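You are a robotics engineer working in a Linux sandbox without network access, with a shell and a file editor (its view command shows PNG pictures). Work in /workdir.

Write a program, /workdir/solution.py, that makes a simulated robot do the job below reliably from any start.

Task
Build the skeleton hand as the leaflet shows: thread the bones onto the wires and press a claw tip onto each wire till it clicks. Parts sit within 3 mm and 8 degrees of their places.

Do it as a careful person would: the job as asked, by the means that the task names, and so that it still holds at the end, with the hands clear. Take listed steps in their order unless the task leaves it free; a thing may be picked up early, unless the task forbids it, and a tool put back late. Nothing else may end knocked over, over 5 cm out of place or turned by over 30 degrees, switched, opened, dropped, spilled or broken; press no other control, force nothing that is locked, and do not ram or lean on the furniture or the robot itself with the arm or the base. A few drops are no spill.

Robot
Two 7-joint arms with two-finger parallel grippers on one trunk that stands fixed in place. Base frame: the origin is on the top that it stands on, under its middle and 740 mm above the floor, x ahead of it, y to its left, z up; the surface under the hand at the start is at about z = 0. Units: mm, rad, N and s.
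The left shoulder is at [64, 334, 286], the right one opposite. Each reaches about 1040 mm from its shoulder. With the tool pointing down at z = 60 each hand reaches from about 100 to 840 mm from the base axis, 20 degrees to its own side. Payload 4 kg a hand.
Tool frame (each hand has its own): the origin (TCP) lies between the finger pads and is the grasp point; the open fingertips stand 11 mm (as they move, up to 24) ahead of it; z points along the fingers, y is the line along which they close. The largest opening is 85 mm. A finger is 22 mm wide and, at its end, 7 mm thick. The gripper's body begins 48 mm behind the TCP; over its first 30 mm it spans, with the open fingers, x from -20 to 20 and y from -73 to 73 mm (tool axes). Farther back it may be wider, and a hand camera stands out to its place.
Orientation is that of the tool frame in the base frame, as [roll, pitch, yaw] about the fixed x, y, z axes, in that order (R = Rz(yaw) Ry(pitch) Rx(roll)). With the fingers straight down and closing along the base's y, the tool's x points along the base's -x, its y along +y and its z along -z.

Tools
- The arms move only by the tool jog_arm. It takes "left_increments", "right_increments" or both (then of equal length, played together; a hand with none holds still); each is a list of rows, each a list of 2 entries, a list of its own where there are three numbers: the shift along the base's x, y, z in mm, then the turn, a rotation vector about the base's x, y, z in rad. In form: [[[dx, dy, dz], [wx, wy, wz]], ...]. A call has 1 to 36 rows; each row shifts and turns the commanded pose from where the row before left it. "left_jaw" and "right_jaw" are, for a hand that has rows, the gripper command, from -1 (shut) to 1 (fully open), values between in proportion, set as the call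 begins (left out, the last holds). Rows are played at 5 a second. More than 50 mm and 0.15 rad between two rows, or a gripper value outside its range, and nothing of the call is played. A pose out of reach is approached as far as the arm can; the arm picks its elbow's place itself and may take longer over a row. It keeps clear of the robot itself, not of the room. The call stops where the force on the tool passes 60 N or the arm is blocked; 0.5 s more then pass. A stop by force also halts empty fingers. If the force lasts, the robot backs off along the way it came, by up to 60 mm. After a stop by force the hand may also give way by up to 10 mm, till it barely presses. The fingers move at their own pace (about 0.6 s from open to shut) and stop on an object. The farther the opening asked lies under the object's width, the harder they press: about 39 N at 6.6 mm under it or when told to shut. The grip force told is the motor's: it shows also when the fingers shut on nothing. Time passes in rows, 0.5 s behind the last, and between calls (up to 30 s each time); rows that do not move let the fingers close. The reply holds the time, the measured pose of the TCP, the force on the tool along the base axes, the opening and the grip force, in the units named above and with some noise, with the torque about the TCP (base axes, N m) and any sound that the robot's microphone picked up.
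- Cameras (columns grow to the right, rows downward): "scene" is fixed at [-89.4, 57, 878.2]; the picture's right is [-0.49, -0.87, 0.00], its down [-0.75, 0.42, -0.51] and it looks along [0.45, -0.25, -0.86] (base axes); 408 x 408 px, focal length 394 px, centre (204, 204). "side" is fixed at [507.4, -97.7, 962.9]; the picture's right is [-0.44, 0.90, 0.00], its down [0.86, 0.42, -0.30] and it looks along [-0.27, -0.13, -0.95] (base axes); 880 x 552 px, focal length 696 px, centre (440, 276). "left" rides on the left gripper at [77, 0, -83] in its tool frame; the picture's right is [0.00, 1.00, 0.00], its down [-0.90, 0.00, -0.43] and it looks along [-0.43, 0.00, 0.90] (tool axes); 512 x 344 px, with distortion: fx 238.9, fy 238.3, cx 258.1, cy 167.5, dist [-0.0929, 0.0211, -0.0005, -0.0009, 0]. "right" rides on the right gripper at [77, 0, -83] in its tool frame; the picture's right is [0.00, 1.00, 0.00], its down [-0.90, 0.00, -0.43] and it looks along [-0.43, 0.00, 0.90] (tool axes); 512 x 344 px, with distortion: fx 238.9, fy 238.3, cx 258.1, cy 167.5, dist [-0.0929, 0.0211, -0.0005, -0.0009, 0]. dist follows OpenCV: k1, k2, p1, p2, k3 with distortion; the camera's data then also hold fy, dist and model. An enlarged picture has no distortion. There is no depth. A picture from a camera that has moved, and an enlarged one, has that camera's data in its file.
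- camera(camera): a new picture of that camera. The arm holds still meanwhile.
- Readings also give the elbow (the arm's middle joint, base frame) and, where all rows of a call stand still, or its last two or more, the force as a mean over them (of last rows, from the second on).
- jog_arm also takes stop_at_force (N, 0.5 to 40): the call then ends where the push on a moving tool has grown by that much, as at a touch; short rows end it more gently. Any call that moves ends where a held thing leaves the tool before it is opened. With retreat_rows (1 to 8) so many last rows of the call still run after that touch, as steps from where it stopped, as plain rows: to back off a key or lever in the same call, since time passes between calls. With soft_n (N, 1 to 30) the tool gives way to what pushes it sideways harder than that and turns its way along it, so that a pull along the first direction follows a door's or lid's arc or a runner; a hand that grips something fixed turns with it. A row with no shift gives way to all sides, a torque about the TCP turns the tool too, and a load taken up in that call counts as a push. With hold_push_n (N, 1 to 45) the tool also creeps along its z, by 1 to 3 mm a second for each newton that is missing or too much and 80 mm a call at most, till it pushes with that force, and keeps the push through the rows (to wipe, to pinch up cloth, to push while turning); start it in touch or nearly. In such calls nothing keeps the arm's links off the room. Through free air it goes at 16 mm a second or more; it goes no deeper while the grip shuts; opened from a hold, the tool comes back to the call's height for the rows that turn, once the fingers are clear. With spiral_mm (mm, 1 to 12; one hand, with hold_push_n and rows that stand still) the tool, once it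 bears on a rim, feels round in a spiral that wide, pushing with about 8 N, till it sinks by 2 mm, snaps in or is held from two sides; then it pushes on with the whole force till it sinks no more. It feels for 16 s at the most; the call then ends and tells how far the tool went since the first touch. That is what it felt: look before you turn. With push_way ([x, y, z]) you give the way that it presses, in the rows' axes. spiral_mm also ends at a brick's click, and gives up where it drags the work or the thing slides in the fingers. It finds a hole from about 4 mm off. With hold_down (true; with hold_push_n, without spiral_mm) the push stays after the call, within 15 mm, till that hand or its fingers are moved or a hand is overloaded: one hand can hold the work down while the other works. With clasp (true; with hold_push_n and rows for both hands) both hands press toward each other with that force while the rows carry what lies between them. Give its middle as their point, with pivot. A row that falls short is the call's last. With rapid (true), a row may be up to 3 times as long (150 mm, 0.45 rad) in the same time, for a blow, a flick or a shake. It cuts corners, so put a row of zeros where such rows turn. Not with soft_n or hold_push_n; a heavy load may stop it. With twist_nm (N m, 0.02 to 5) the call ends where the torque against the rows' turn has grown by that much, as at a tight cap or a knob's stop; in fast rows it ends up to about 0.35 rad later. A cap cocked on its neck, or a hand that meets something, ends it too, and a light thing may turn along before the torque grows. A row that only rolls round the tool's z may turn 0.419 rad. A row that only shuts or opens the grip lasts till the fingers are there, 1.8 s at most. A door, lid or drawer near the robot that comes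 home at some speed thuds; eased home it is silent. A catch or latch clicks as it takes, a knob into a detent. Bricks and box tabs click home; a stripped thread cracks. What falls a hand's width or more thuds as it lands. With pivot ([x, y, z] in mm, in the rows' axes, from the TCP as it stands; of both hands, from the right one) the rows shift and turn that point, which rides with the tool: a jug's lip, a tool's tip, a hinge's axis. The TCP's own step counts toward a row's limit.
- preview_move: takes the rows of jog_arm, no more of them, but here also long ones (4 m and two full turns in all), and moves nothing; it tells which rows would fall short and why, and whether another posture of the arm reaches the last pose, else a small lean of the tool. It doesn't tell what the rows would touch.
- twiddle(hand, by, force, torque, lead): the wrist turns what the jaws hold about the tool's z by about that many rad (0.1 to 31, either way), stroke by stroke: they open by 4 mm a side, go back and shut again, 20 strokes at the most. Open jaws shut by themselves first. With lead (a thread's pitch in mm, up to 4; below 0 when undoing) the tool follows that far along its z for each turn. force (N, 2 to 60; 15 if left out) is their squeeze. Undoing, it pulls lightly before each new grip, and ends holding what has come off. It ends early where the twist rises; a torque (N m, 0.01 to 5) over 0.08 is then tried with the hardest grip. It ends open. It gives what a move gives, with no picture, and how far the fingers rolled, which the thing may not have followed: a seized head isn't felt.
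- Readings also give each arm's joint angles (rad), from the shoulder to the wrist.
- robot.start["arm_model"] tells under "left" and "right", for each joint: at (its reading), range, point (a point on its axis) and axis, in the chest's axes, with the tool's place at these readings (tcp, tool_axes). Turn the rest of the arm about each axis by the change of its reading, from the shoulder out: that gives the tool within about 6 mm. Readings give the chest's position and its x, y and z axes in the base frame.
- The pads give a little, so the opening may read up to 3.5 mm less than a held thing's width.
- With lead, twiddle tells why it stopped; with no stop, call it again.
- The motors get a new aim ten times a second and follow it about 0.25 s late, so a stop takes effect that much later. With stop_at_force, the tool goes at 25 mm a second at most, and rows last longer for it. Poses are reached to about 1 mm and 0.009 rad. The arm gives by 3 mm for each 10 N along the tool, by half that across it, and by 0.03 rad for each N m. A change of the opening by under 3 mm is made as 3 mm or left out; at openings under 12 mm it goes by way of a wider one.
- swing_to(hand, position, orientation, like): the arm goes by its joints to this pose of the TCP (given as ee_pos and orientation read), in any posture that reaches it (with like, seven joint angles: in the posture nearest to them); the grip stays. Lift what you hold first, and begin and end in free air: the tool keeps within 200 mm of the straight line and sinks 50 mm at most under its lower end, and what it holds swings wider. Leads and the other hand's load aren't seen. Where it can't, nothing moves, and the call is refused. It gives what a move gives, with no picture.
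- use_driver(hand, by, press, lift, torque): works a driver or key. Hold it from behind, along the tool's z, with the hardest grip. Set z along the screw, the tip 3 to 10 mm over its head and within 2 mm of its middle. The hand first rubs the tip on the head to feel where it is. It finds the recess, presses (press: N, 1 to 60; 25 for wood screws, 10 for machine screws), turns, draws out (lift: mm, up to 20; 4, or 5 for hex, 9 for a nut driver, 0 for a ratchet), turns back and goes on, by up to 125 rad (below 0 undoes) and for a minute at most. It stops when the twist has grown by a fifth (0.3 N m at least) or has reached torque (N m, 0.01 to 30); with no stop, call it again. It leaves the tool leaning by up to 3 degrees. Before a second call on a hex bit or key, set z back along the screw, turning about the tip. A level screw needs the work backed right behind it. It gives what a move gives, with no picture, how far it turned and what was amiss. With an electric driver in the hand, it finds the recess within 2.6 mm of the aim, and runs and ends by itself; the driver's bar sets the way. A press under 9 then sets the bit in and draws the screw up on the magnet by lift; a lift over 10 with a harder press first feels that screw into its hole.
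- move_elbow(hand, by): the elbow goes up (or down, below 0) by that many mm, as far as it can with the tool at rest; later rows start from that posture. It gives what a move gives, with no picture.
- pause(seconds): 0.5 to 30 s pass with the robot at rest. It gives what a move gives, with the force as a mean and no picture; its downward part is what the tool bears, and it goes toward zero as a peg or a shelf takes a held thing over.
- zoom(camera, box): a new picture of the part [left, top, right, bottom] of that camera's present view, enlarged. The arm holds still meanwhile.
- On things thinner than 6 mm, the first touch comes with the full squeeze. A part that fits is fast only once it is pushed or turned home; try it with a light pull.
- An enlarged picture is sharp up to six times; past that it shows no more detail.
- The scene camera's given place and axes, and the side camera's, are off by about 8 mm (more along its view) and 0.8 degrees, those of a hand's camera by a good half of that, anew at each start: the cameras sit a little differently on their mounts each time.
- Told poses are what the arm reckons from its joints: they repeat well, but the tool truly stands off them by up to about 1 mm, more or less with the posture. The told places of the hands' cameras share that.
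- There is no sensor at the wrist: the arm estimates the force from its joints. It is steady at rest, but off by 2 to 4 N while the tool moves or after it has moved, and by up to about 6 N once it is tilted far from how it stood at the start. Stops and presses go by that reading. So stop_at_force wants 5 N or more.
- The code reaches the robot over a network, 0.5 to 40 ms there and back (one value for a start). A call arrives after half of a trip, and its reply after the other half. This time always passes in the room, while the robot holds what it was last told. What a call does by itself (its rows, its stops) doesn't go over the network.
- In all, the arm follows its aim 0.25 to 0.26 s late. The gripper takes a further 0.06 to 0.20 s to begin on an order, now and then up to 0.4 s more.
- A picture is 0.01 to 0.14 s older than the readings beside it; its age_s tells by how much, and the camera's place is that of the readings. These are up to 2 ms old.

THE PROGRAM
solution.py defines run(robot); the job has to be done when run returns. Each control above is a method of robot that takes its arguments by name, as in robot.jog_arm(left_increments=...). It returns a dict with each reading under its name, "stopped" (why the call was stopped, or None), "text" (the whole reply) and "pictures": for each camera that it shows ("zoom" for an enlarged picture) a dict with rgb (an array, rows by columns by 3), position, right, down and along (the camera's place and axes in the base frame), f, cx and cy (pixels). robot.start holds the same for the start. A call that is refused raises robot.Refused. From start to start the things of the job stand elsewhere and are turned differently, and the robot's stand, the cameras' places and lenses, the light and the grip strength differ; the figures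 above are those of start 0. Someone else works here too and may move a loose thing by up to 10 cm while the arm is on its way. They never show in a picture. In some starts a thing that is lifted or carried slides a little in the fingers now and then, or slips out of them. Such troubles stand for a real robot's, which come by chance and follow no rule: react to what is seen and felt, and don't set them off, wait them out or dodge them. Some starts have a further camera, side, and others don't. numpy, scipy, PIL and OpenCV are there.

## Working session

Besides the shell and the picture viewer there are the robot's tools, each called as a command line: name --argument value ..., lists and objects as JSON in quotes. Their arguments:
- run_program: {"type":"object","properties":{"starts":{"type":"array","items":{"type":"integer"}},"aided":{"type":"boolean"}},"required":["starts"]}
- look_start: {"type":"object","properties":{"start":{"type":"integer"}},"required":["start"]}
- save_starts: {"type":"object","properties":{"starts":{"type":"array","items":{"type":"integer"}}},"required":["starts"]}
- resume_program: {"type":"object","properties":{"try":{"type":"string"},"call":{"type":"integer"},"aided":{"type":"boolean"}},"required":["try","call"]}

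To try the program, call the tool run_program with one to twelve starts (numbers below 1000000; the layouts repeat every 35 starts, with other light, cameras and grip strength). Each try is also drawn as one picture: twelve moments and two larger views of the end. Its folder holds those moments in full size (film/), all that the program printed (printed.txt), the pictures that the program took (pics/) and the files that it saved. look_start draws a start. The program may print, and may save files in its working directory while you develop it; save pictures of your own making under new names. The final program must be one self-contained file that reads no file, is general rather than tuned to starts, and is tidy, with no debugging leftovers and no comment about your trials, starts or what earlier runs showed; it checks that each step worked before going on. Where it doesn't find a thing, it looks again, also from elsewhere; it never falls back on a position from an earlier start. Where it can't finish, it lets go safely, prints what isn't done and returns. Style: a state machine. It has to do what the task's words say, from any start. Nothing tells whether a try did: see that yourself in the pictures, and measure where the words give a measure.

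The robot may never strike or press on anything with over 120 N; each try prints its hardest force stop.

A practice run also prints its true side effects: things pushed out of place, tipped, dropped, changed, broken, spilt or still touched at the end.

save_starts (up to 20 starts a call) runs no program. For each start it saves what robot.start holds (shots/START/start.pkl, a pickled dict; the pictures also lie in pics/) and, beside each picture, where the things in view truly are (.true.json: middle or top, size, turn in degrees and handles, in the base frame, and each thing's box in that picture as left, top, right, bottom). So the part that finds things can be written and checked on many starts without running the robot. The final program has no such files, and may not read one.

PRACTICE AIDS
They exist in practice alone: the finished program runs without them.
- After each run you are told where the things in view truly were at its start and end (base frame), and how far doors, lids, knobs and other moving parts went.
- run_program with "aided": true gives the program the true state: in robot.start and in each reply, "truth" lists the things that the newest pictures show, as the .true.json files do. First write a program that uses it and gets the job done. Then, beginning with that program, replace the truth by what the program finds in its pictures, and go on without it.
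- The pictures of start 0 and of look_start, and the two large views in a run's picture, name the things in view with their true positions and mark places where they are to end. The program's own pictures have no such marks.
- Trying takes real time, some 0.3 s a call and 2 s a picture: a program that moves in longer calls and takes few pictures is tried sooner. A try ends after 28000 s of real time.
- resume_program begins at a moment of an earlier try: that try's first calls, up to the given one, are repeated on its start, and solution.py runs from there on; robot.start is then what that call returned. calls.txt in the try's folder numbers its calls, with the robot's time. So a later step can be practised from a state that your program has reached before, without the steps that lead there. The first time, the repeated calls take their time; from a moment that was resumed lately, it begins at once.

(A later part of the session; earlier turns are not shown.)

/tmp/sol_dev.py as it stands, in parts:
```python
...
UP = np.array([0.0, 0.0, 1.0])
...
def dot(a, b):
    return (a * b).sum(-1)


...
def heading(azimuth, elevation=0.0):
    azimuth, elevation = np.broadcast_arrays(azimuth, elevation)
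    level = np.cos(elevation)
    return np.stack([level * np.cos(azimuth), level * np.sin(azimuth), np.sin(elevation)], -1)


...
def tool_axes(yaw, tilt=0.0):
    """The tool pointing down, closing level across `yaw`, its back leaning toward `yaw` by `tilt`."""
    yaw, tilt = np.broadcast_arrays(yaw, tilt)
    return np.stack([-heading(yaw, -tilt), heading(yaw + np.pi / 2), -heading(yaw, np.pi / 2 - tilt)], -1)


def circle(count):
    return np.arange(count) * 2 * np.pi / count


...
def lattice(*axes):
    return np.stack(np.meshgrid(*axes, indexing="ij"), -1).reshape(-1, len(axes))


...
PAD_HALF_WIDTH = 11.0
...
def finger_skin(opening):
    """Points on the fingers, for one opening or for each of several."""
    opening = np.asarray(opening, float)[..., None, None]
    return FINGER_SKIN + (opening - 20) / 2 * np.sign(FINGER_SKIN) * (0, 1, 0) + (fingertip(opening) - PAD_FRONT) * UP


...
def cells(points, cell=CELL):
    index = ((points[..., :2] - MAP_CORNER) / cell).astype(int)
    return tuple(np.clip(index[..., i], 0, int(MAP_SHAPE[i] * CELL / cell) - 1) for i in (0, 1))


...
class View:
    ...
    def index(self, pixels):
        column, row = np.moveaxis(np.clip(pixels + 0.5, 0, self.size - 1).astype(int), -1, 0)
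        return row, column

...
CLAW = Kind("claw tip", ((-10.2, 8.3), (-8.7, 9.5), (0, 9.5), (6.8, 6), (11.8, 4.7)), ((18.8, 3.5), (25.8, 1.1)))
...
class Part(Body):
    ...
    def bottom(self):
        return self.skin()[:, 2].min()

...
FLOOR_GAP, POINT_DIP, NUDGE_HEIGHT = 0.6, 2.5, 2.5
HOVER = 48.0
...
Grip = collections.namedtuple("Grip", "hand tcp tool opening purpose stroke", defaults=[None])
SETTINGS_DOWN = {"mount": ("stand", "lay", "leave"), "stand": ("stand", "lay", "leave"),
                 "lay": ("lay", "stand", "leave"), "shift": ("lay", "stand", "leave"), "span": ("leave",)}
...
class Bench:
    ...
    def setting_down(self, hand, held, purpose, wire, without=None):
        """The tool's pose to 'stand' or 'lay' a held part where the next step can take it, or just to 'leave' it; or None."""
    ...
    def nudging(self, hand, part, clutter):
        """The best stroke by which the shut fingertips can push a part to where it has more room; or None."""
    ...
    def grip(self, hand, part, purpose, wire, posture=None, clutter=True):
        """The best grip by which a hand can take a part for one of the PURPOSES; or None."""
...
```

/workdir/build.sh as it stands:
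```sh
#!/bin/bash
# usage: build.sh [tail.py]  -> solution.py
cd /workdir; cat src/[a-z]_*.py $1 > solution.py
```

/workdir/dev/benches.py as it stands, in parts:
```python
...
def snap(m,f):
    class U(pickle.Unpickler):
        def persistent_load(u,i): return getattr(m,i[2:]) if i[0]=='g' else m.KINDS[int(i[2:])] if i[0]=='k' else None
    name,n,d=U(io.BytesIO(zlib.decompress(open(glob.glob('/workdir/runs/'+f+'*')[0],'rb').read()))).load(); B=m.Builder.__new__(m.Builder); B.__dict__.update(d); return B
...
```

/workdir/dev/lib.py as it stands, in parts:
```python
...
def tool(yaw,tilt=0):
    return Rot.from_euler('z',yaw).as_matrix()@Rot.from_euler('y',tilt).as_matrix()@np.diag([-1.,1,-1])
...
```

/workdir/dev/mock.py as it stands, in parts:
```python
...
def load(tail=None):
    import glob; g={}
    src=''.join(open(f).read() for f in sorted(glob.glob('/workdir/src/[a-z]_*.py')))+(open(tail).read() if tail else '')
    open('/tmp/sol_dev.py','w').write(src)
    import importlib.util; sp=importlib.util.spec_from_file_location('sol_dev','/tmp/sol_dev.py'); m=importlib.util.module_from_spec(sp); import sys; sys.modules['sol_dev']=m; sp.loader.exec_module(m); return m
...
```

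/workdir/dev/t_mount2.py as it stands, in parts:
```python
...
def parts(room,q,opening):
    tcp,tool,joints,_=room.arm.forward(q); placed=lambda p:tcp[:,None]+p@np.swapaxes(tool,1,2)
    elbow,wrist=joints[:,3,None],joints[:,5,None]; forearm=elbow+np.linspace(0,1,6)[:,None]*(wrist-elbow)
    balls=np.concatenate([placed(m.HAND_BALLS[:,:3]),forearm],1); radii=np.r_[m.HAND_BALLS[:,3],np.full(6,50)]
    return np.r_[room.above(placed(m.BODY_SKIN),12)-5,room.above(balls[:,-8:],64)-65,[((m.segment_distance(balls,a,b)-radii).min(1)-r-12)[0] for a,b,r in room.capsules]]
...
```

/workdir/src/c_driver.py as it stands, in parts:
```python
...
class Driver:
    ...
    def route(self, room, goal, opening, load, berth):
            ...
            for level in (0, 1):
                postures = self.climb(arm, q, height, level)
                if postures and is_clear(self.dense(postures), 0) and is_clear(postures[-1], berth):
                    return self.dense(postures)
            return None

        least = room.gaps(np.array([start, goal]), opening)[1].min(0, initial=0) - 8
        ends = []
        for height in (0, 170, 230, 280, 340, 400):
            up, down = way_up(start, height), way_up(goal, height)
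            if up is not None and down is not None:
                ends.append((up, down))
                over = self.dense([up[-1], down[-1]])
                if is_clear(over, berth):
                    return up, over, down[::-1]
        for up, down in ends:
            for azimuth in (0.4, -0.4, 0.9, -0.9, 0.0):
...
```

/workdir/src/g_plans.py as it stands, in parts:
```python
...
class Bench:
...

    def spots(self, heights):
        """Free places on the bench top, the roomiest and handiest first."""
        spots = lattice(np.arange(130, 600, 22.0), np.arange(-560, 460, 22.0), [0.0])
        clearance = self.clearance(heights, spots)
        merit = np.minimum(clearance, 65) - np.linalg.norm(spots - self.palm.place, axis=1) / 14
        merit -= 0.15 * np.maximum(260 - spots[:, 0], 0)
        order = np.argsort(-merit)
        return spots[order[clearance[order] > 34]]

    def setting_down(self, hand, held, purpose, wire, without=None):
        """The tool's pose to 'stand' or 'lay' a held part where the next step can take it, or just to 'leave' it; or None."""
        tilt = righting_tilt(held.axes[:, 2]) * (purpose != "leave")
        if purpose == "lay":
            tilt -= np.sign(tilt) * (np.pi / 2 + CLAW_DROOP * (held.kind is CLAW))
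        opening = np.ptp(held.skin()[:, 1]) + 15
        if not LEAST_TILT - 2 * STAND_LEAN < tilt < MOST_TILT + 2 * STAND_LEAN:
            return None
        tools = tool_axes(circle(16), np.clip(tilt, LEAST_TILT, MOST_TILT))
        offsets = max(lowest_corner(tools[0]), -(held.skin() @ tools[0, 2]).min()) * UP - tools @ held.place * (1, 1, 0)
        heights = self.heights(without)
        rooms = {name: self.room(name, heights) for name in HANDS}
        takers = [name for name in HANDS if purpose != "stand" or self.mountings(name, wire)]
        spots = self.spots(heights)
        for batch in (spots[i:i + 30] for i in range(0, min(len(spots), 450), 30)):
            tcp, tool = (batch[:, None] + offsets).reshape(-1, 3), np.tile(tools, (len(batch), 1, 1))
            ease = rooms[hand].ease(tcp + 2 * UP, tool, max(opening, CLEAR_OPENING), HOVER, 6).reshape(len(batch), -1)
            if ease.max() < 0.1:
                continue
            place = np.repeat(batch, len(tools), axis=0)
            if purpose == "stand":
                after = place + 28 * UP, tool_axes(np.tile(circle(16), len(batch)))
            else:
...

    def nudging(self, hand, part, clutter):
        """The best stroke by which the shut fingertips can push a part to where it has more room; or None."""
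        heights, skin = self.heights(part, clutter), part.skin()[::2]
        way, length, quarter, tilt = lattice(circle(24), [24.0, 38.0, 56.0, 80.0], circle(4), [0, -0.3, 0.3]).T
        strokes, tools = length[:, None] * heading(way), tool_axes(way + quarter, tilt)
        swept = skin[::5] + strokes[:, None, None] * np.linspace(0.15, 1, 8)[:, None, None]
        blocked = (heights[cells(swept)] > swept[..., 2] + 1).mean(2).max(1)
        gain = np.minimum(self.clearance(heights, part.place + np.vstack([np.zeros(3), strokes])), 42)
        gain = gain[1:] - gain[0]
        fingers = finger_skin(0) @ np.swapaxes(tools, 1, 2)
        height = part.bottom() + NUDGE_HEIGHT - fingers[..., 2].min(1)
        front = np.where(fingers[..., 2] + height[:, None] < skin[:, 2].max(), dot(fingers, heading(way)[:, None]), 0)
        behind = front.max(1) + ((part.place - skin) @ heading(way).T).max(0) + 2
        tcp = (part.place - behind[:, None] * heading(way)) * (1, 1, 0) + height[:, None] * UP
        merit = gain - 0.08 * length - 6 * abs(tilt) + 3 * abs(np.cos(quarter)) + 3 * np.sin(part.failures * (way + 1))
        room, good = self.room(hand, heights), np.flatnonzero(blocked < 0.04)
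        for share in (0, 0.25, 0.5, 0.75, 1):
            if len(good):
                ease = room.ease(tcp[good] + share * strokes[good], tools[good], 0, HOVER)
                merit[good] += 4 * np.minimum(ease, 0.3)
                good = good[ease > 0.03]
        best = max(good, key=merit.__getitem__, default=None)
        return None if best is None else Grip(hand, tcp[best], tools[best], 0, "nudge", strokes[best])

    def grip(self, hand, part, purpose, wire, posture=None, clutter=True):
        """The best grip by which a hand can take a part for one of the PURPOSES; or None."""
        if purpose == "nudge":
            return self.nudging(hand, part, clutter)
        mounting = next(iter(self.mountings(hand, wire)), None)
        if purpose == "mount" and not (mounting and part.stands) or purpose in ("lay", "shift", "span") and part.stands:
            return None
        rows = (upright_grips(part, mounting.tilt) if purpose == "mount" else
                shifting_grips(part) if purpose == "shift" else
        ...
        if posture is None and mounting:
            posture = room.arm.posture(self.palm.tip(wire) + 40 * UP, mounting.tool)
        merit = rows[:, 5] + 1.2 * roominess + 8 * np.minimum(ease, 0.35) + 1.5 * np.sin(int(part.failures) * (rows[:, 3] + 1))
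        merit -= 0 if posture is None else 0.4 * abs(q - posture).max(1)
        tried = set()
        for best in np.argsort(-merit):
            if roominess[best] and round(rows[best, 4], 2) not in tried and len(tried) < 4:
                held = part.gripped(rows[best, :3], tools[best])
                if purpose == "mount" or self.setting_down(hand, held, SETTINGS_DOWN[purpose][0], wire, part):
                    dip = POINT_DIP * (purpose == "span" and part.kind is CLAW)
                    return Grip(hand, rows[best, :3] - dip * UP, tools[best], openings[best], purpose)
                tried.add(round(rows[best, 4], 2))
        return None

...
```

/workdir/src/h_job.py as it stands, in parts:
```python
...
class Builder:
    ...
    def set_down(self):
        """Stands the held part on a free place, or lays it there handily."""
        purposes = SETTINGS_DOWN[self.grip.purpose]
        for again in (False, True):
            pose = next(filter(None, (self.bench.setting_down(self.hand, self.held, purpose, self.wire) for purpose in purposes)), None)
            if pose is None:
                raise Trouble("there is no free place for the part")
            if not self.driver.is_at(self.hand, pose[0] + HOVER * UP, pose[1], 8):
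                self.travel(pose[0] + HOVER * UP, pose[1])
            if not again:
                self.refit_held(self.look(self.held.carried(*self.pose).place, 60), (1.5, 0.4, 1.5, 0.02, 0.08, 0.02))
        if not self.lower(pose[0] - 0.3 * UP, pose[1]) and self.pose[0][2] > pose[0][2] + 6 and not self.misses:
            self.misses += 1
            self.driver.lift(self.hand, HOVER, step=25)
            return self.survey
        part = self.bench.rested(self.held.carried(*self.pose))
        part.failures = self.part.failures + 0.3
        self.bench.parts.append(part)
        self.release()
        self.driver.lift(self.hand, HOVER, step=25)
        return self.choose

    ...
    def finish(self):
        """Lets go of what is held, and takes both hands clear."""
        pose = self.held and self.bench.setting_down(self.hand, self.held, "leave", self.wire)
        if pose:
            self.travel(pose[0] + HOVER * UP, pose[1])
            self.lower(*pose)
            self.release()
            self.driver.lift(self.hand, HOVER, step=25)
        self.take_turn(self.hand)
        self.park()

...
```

View /workdir/v/a.png

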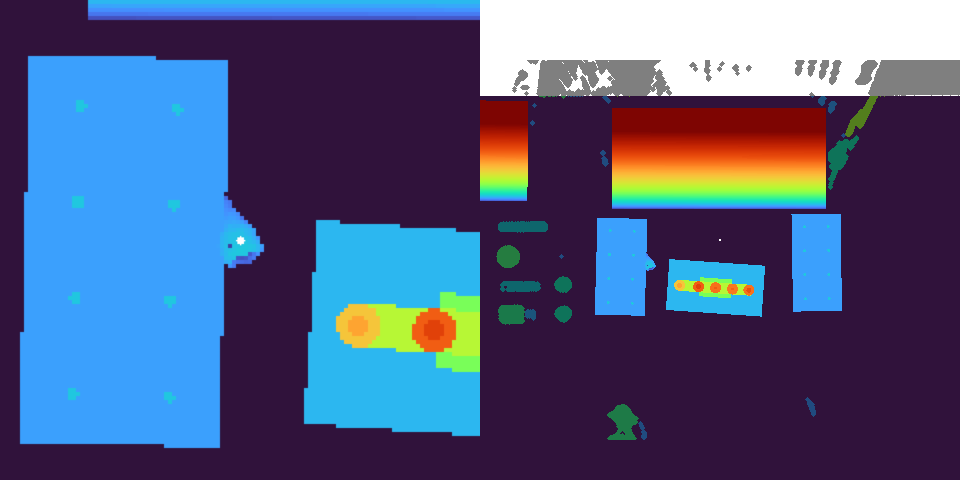

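```bash
cd /workdir && cat > /tmp/e.py <<'EOF'
from dev.ed import ed
import glob
f=glob.glob('/workdir/src/g_*.py')[0]; s=open(f).read()
a=s.index('    def nudging('); b=s.index('    def grip(self')
s=s[:a]+'''    def nudging(self, hand, part, clutter):
        """The best stroke by which the shut fingertips can push a part to where it has more room; or None."""
        heights, skin = self.heights(part, clutter), part.skin()[::7]
        way, length, quarter, tilt, aside = lattice(circle(24), [26.0, 45.0, 70.0, 105.0], circle(4), [0, -0.3, 0.3],
                                                    [0, -6, 6, -12, 12]).T
        ahead, across, tools = heading(way), heading(way + np.pi / 2), tool_axes(way + quarter, tilt)
        strokes = length[:, None] * ahead
        buried = np.array([(heights[cells(skin + share * strokes[:, None])] > skin[:, 2] + 1).mean(1)
                           for share in np.linspace(0, 1, 8)])
        clearance = np.minimum(self.clearance(heights, part.place + np.vstack([np.zeros(3), strokes])), 42)
        tips = finger_skin(0)[finger_skin(0)[:, 2] > 6] @ np.swapaxes(tools, 1, 2)
        height = part.bottom() + NUDGE_HEIGHT - tips[..., 2].min(1)
        met = abs(across @ (skin - part.place).T - aside[:, None]) < PAD_HALF_WIDTH + 3
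        behind = dot(tips, ahead[:, None]).max(1) + (met * (ahead @ (part.place - skin).T)).max(1) + 2
        tcp = (part.place - behind[:, None] * ahead + aside[:, None] * across) * (1, 1, 0) + height[:, None] * UP
        merit = clearance[1:] - 0.1 * length - 6 * abs(tilt) - 0.5 * abs(aside) + 3 * abs(np.sin(quarter))
        merit += 3 * np.sin(part.failures * (way + 1)) - 8 * (part.kind is CLAW) * (ahead @ part.axis < -0.7)
        room, good = self.room(hand, heights), np.flatnonzero(buried.max(0) < buried[0] + 0.04)
        for share in np.linspace(0, 1, 6):
            if len(good):
                ease = room.ease(tcp[good] + share * strokes[good], tools[good], 0, HOVER)
                merit[good] += 4 * np.minimum(ease, 0.3)
                good = good[ease > 0.03]
        best = max(good, key=merit.__getitem__, default=None)
        return None if best is None else Grip(hand, tcp[best], tools[best], 0, "nudge", strokes[best])

'''+s[b:]
open(f,'w').write(s)
ed('g','''    def spots(self, heights):
        """Free places on the bench top, the roomiest and handiest first."""
        spots = lattice(np.arange(130, 600, 22.0), np.arange(-560, 460, 22.0), [0.0])
''','''    def spots(self, heights, origin):
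        """Free places on the bench top, first those that are roomy and lie on the way from an origin to the palm."""
        spots = lattice(np.arange(130, 600, 22.0), np.arange(-648, 460, 22.0), [0.0])
''',
'''        merit = np.minimum(clearance, 65) - np.linalg.norm(spots - self.palm.place, axis=1) / 14
        merit -= 0.15 * np.maximum(260 - spots[:, 0], 0)
''','''        merit = np.minimum(clearance, 65) - 0.15 * np.maximum(260 - spots[:, 0], 0)
        merit -= np.linalg.norm(spots - self.palm.place, axis=1) / 18 + np.linalg.norm(spots - origin, axis=1) / 9
''',
'''    def setting_down(self, hand, held, purpose, wire, without=None):
        """The tool's pose to 'stand' or 'lay' a held part where the next step can take it, or just to 'leave' it; or None."""
''','''    def setting_down(self, hand, part, held, purpose, wire):
        """The tool's pose to 'stand' or 'lay' a part where the next step can take it, or just to 'leave' it; or None."""
''',
'''        heights = self.heights(without)
        rooms''','''        heights = self.heights(part)
        rooms''',
'''self.spots(heights)''','''self.spots(heights, part.place)''',
'''min(len(spots), 450)''','''min(len(spots), 600)''',
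'''self.setting_down(hand, held, SETTINGS_DOWN[purpose][0], wire, part)''','''self.setting_down(hand, part, held, SETTINGS_DOWN[purpose][0], wire)''')
ed('h','''self.bench.setting_down(self.hand, self.held, purpose, self.wire)''','''self.bench.setting_down(self.hand, self.part, self.held, purpose, self.wire)''',
'''self.bench.setting_down(self.hand, self.held, "leave", self.wire)''','''self.bench.setting_down(self.hand, self.part, self.held, "leave", self.wire)''')
ed('c','(0, 170, 230, 280, 340, 400)','(0, 115, 170, 230, 280, 340, 400)')
EOF
./py /tmp/e.py && ./build.sh && cat > /tmp/t.py <<'EOF'
from dev.benches import *
m=load(); B=snap(m,'026_start16/snap/0872_choose'); b=B.bench; b.shunned={h:[] for h in m.HANDS}; p=b.parts[0]
for f in range(4):
  p.failures=f
  for h in m.HANDS:
    t=time.time(); g=b.grip(h,p,'nudge',3); print(g and (h,g.tcp,g.tool[:,1],g.tool[2,0].round(2),g.stroke),round(time.time()-t,1))
EOF
./py /tmp/t.py; rm -f /tmp/bench{3,13,14,16}.pkl; time ./py dev/plan_all.py 2 3 9 13 14 16 17 25
```

```text
('right', array([391.13, -64.32,  28.91]), array([ 1., -0.,  0.]), np.float64(-0.3), array([-26.,   0.,   0.])) 0.3
('left', array([382.97, -70.32,  26.75]), array([ 1., -0.,  0.]), np.float64(0.0), array([-26.,   0.,   0.])) 0.3
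('right', array([391.13, -64.32,  28.91]), array([ 1., -0.,  0.]), np.float64(-0.3), array([-26.,   0.,   0.])) 0.3
('left', array([382.97, -70.32,  26.75]), array([ 1., -0.,  0.]), np.float64(0.0), array([-26.,   0.,   0.])) 0.3
('right', array([391.13, -64.32,  28.91]), array([ 1., -0.,  0.]), np.float64(-0.3), array([-26.,   0.,   0.])) 0.3
('left', array([382.97, -70.32,  26.75]), array([ 1., -0.,  0.]), np.float64(0.0), array([-26.,   0.,   0.])) 0.3
('right', array([391.13, -64.32,  28.91]), array([ 1., -0.,  0.]), np.float64(-0.3), array([-26.,   0.,   0.])) 0.3
('left', array([382.97, -70.32,  26.75]), array([ 1., -0.,  0.]), np.float64(0.0), array([-26.,   0.,   0.])) 0.3
   span left 2 [ 237.29 -348.99    9.11] skew -74 low -1.9 tilt 0 None open 52 held [ 0.    6.5  13.31]
2 l^rm36/-11 l^rm36/-11 l^rm36/-11 l^rm36/-11 l^rm36/-11 s^rm36/-11 s^rm36/-11 s^rm36/-11 s^rm36/-11 c_rl34/-10 c_rl34/-10 c_rl34/-10 c_rs26/-45 c_ls52/0 2s
   shift right 3 [ 464.72 -284.07   10.48] skew 15 low 3.5 tilt -28 None open 41 held [ 4.45 -0.   19.9 ]
3 l^rm36/0 l_rSH41/-28 l^rm36/0 l^rm36/0 l^rm36/0 s^rm36/0 s^rm36/0 s^rm36/0 s^rm36/0 c_rl34/-20 c_rs34/-45 c_ls30/-45 c_ls30/-45 c_rl34/-35 3s
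   shift right 9 [ 413.14 -234.41   12.7 ] skew 0 low 6.5 tilt 0 None open 36 held [ 7.59 -0.   18.11]
   span right 9 [ 403.52 -297.56    9.13] skew -74 low -1.9 tilt 0 None open 52 held [ 3.    6.5  13.29]
   shift right 9 [159.26   5.37   9.12] skew -14 low 0.6 tilt 0 None open 35 held [ 3.  -0.  15.8]
9 l_rSH36/0 l^rm36/0 l^rm36/0 l^lm36/0 l^rm36/0 s^rs36/-40 s^rm36/0 s^rm36/0 s^lm36/0 c_rl34/0 c_rl34/-10 c_rs52/0 c_rl34/0 c_rSH35/0 4s
   shift left 13 [ 472.28 -272.17    9.12] skew -43 low 0.6 tilt -28 None open 46 held [-4.18 -0.   22.74]
   shift right 13 [326.51 193.11   9.11] skew -29 low 0.6 tilt 0 None open 41 held [10.86  0.   15.8 ]
13 l^lm36/0 l^rs36/-20 l^rm36/0 l^rs36/10 l^rm36/0 s^lm36/0 s^lm36/0 s^rm36/0 s^rm36/0 c_rl34/10 c_rl34/-10 c_rl34/0 c_lSH46/-28 c_rSH41/0 4s
   span left 14 [ 272.89 -281.26    9.1 ] skew -74 low -1.9 tilt 0 None open 52 held [ 6.    6.5  13.32]
14 l^rm36/0 l^lm36/0 l^rm36/0 l^rm36/0 l^rs36/-20 s^rm36/0 s^lm36/0 s^rm36/0 s^rm36/0 c_rl26/-40 c_ls52/0 c_ll34/0 c_rl34/0 c_rl34/0 3s
   nudge right 16 [351.76 -58.39   9.44] skew 53 low 2.4 tilt -17 [ 67.61 -18.12   0.  ] open 0 held [17.22  0.   15.06]
16 l^rs36/-20 l^rm36/0 l^rm36/0 l^rm36/0 l^rm36/0 s^lm36/0 s^rm36/0 s^rm36/0 s^lm36/0 c_rs34/-45 c_rl34/-20 c_ls34/55 c_ll34/0 c_rn0/-17 4s
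17 l^lm36/0 l^lm36/0 l^rm36/0 l^rm36/0 l^rm36/0 s^rs36/-10 s^lm36/0 s^rm36/0 s^lm36/0 c_rl34/0 c_rs34/-45 c_rs34/-45 c_rl34/10 c_rs34/-45 3s
   span right 25 [357.   -18.93   9.12] skew -74 low -1.9 tilt 0 None open 52 held [ 3.   6.5 13.3]
25 l^rs36/-20 l^rm36/0 l^rm36/0 l^rm36/0 l^rm36/0 s^lm36/0 s^rm36/0 s_rs36/-35 s^rm36/0 c_rs34/-45 c_rs34/-45 c_rs34/55 c_rs34/-45 c_rs52/0 3s
real	0m30.708s
user	0m29.882s
sys	0m0.812s
```

```bash
cd /workdir && ls && wc -l src/*.py solution.py && cat build.sh && cat dev/opt.json && cat dev/t_log.py
```

```text
build.sh
c0.npy
dev
log.txt
lv
mont.py
pics
py
runs
shots
solution.py
src
start0
summ.py
t.py
v
   190 src/a_geometry.py
    77 src/b_room.py
   179 src/c_driver.py
   185 src/d_pictures.py
   204 src/e_shapes.py
   313 src/f_scene.py
   303 src/g_plans.py
   494 src/h_job.py
  1945 solution.py
  3890 total
#!/bin/bash
# usage: build.sh [tail.py]  -> solution.py
cd /workdir; cat src/[a-z]_*.py $1 > solution.py
{}


# ---- dev logging
import pickle as _pk, time as _tm, traceback as _tb, os as _os, io as _io, zlib as _zl, json as _js, sys as _sys
_F = open('log.txt', 'w'); _P = lambda *a: print(*a, file=_F, flush=True); _B = []; _N = [0]
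_OPT = _js.load(open('/workdir/dev/opt.json')); _S = int(_os.getcwd().split('start')[-1].split('_')[0])
np.set_printoptions(suppress=True, precision=2, linewidth=200)
class _Pk(_pk.Pickler):
    def persistent_id(s, o):
        if isinstance(o, type) and globals().get(o.__name__) is o and o.__module__ == Builder.__module__ or any(o is c for c in (Grip, Mounting)): return 'g:' + o.__name__
        if isinstance(o, Kind): return 'k:%d' % KINDS.index(o)
        if o is _B[0].robot: return 'r:'
class _Un(_pk.Unpickler):
    def persistent_load(s, i): return globals()[i[2:]] if i[0] == 'g' else KINDS[int(i[2:])] if i[0] == 'k' else s.robot
def _snap(self, name):
    st, km = self.driver.state, self.bench.known_mountings; self.driver.state = {k: v for k, v in st.items() if k != 'pictures'}; self.bench.known_mountings = {}
    b = _io.BytesIO(); _Pk(b).dump((name, _N[0], self.__dict__)); self.driver.state, self.bench.known_mountings = st, km
    _os.makedirs('snap', exist_ok=True); open(f'snap/{_N[0]:04d}_{name}.pkl', 'wb').write(_zl.compress(b.getvalue(), 1))
def _unsnap(f, robot):
    u = _Un(_io.BytesIO(_zl.decompress(open(f, 'rb').read()))); u.robot = robot; name, n, d = u.load(); b = Builder.__new__(Builder); b.__dict__.update(d); return b, name, n
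def _wrap(name):
    f = getattr(Builder, name)
    def g(self):
        t = _tm.process_time(); _P(f'[{_N[0]}] t={self.driver.state["time"]:.0f} {name.upper()} {self.hand}', (self.steps_left[0][0].name, int(self.wire)) if self.steps_left else '')
        if name in ('choose', 'pick', 'carry', 'search', 'recover', 'check', 'survey'): _snap(self, name)
        try: r = f(self)
        except Trouble as e: _P('   TROUBLE', e, self.pose[0], self.driver.joints(self.hand)); raise
        except Exception: _P(_tb.format_exc()); raise
        if name in ('choose', 'inspect') and r is not None and r.__name__ in ('inspect', 'pick'):
            G = self.grip; _P('   grip', G.hand, G.purpose, 'part', self.part.place, self.part.axis, 'tcp', G.tcp, 'tilt %.0f' % np.degrees(np.arcsin(G.tool[2, 0])), 'y', G.tool[:2, 1], G.opening, G.stroke, 'fail %.1f' % self.part.failures, 'cpu %.1f' % (_tm.process_time() - t))
        if name in ('survey', 'search') and self.bench.palm:
            b = self.bench; _P('   palm', b.palm.place, round(b.palm.yaw, 3), np.array(b.walls), ' '.join('%s(%.0f %.0f %.0f|%.2f)' % (p.kind.name[0], *p.place, p.axis[2]) for p in b.parts), 'cpu %.1f' % (_tm.process_time() - t))
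        return r
    g.__name__ = name; setattr(Builder, name, g)
for _n in 'rise survey search choose inspect pick nudge carry set_down aim back_off thread push_on check press recover finish'.split(): _wrap(_n)
_note = Driver.note
def _n2(self, reply):
    _N[0] += 1; h = _B[0].hand; ex = [l for l in reply['text'].split('\n') if l.startswith('heard')]; B = _B[0]
    if reply['stopped'] or ex or reply[h + '_ee_pos'][2] < 45 or B.at_wire and _tb.extract_stack()[-5].name != 'travel':
        self.state = reply
        _P('     move', _N[0], reply[h + '_ee_pos'], 'F', reply[h + '_wrist_force'], 'w', reply[h + '_gripper_width'], 'depth %.1f' % B.depth_on_wire() if B.at_wire and B.held else 'corner %.1f' % (B.pose[0][2] - lowest_corner(B.pose[1])), (reply['stopped'] or '')[:70], ex or '')
    return _note(self, reply)
Driver.note = _n2
_zoom = Builder.zoom
def _z2(self, box): _N[0] += 1; v = _zoom(self, box); v.n = _N[0]; return v
Builder.zoom = _z2
_fit = Body.fit
def _f2(self, views, play, *a, **k):
    p, A = self.place.copy(), self.axes.copy(); r = _fit(self, views, play, *a, **k); who = [f.name for f in _tb.extract_stack()[-3:-1]]; who = who[::-1] if who[1] == 'refind' else who
    if 0 < len(views) <= 2 and hasattr(views[0], 'n') and not any(w.startswith('find') or w[0] == '<' for w in who):
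        F = k.get('frame', np.eye(3))
        _P('     fit', who[1], [v.n for v in views], 'd', (self.place - p) @ F, 'r', turn_between(A, self.axes) @ F * 57.3, 'like', [None if x is None else round(x, 2) for x in (self.likeness(v) for v in views)])
        for v in views:
            im = cv2.convertScaleAbs(v.rgb[:, :, ::-1], alpha=min(3, 220 / np.percentile(v.rgb, 99)))
            for u in self.outline(v, np.zeros(v.size[::-1], np.uint8))[1]: cv2.circle(im, tuple((u * 8).astype(int)), 6, (0, 0, 255), -1, cv2.LINE_AA, 3)
            _os.makedirs('f', exist_ok=True); cv2.imwrite(f'f/{v.n:04d}_{who[1]}.jpg', im)
    return r
Body.fit = _f2
_fills = fills
def fills(*a): r = _fills(*a); _P('     fills %.2f' % r); return r
if _OPT.get('claws'):
    STEPS[:] = [s for s in STEPS if s[0] is CLAW]
    def palm_shape(stacks, _ps=palm_shape):
        shape = _ps([()] * 5)
        for w, s in enumerate(stacks):
            if s: shape += CLAW.shape.shifted((WIRE_PLACES[w], 0, WIRE_TIPS[w] - CLAW_DEPTH + CLAW.foot))
        return shape
    Palm.seat = lambda self, w: self.tip(w) + (CLAW.length * len(self.stacks[w]) - CLAW_DEPTH) * UP
exec(_OPT.get('code', ''))
def run(robot):
    if 'arm_model' in robot.start and not _OPT.get('resume'):
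        B = Builder(robot); _B.append(B); f = f'/workdir/cache/{_S}.pkl'
        if _OPT.get('cached') and _os.path.exists(f):
            O = _unsnap(f, robot)[0]; B.eyes, B.bench = O.eyes, O.bench; B.bench.arms = B.driver.arms; rise = B.rise
            B.rise = lambda: (B.__dict__.pop('rise'), rise(), B.take_turn('left'), B.park(), B.choose)[-1]
    else:
        B, name, _N[0] = _unsnap(_OPT['resume'], robot); _B.append(B); B.driver.state = robot.start
        B.rise = lambda: (B.__dict__.pop('rise'), getattr(B, name))[-1]
    B.run(); _P('END', B.driver.state['time'], 'troubles', B.troubles, 'surveys', B.surveys, 'searches', B.searches, 'left', len(B.steps_left))
```

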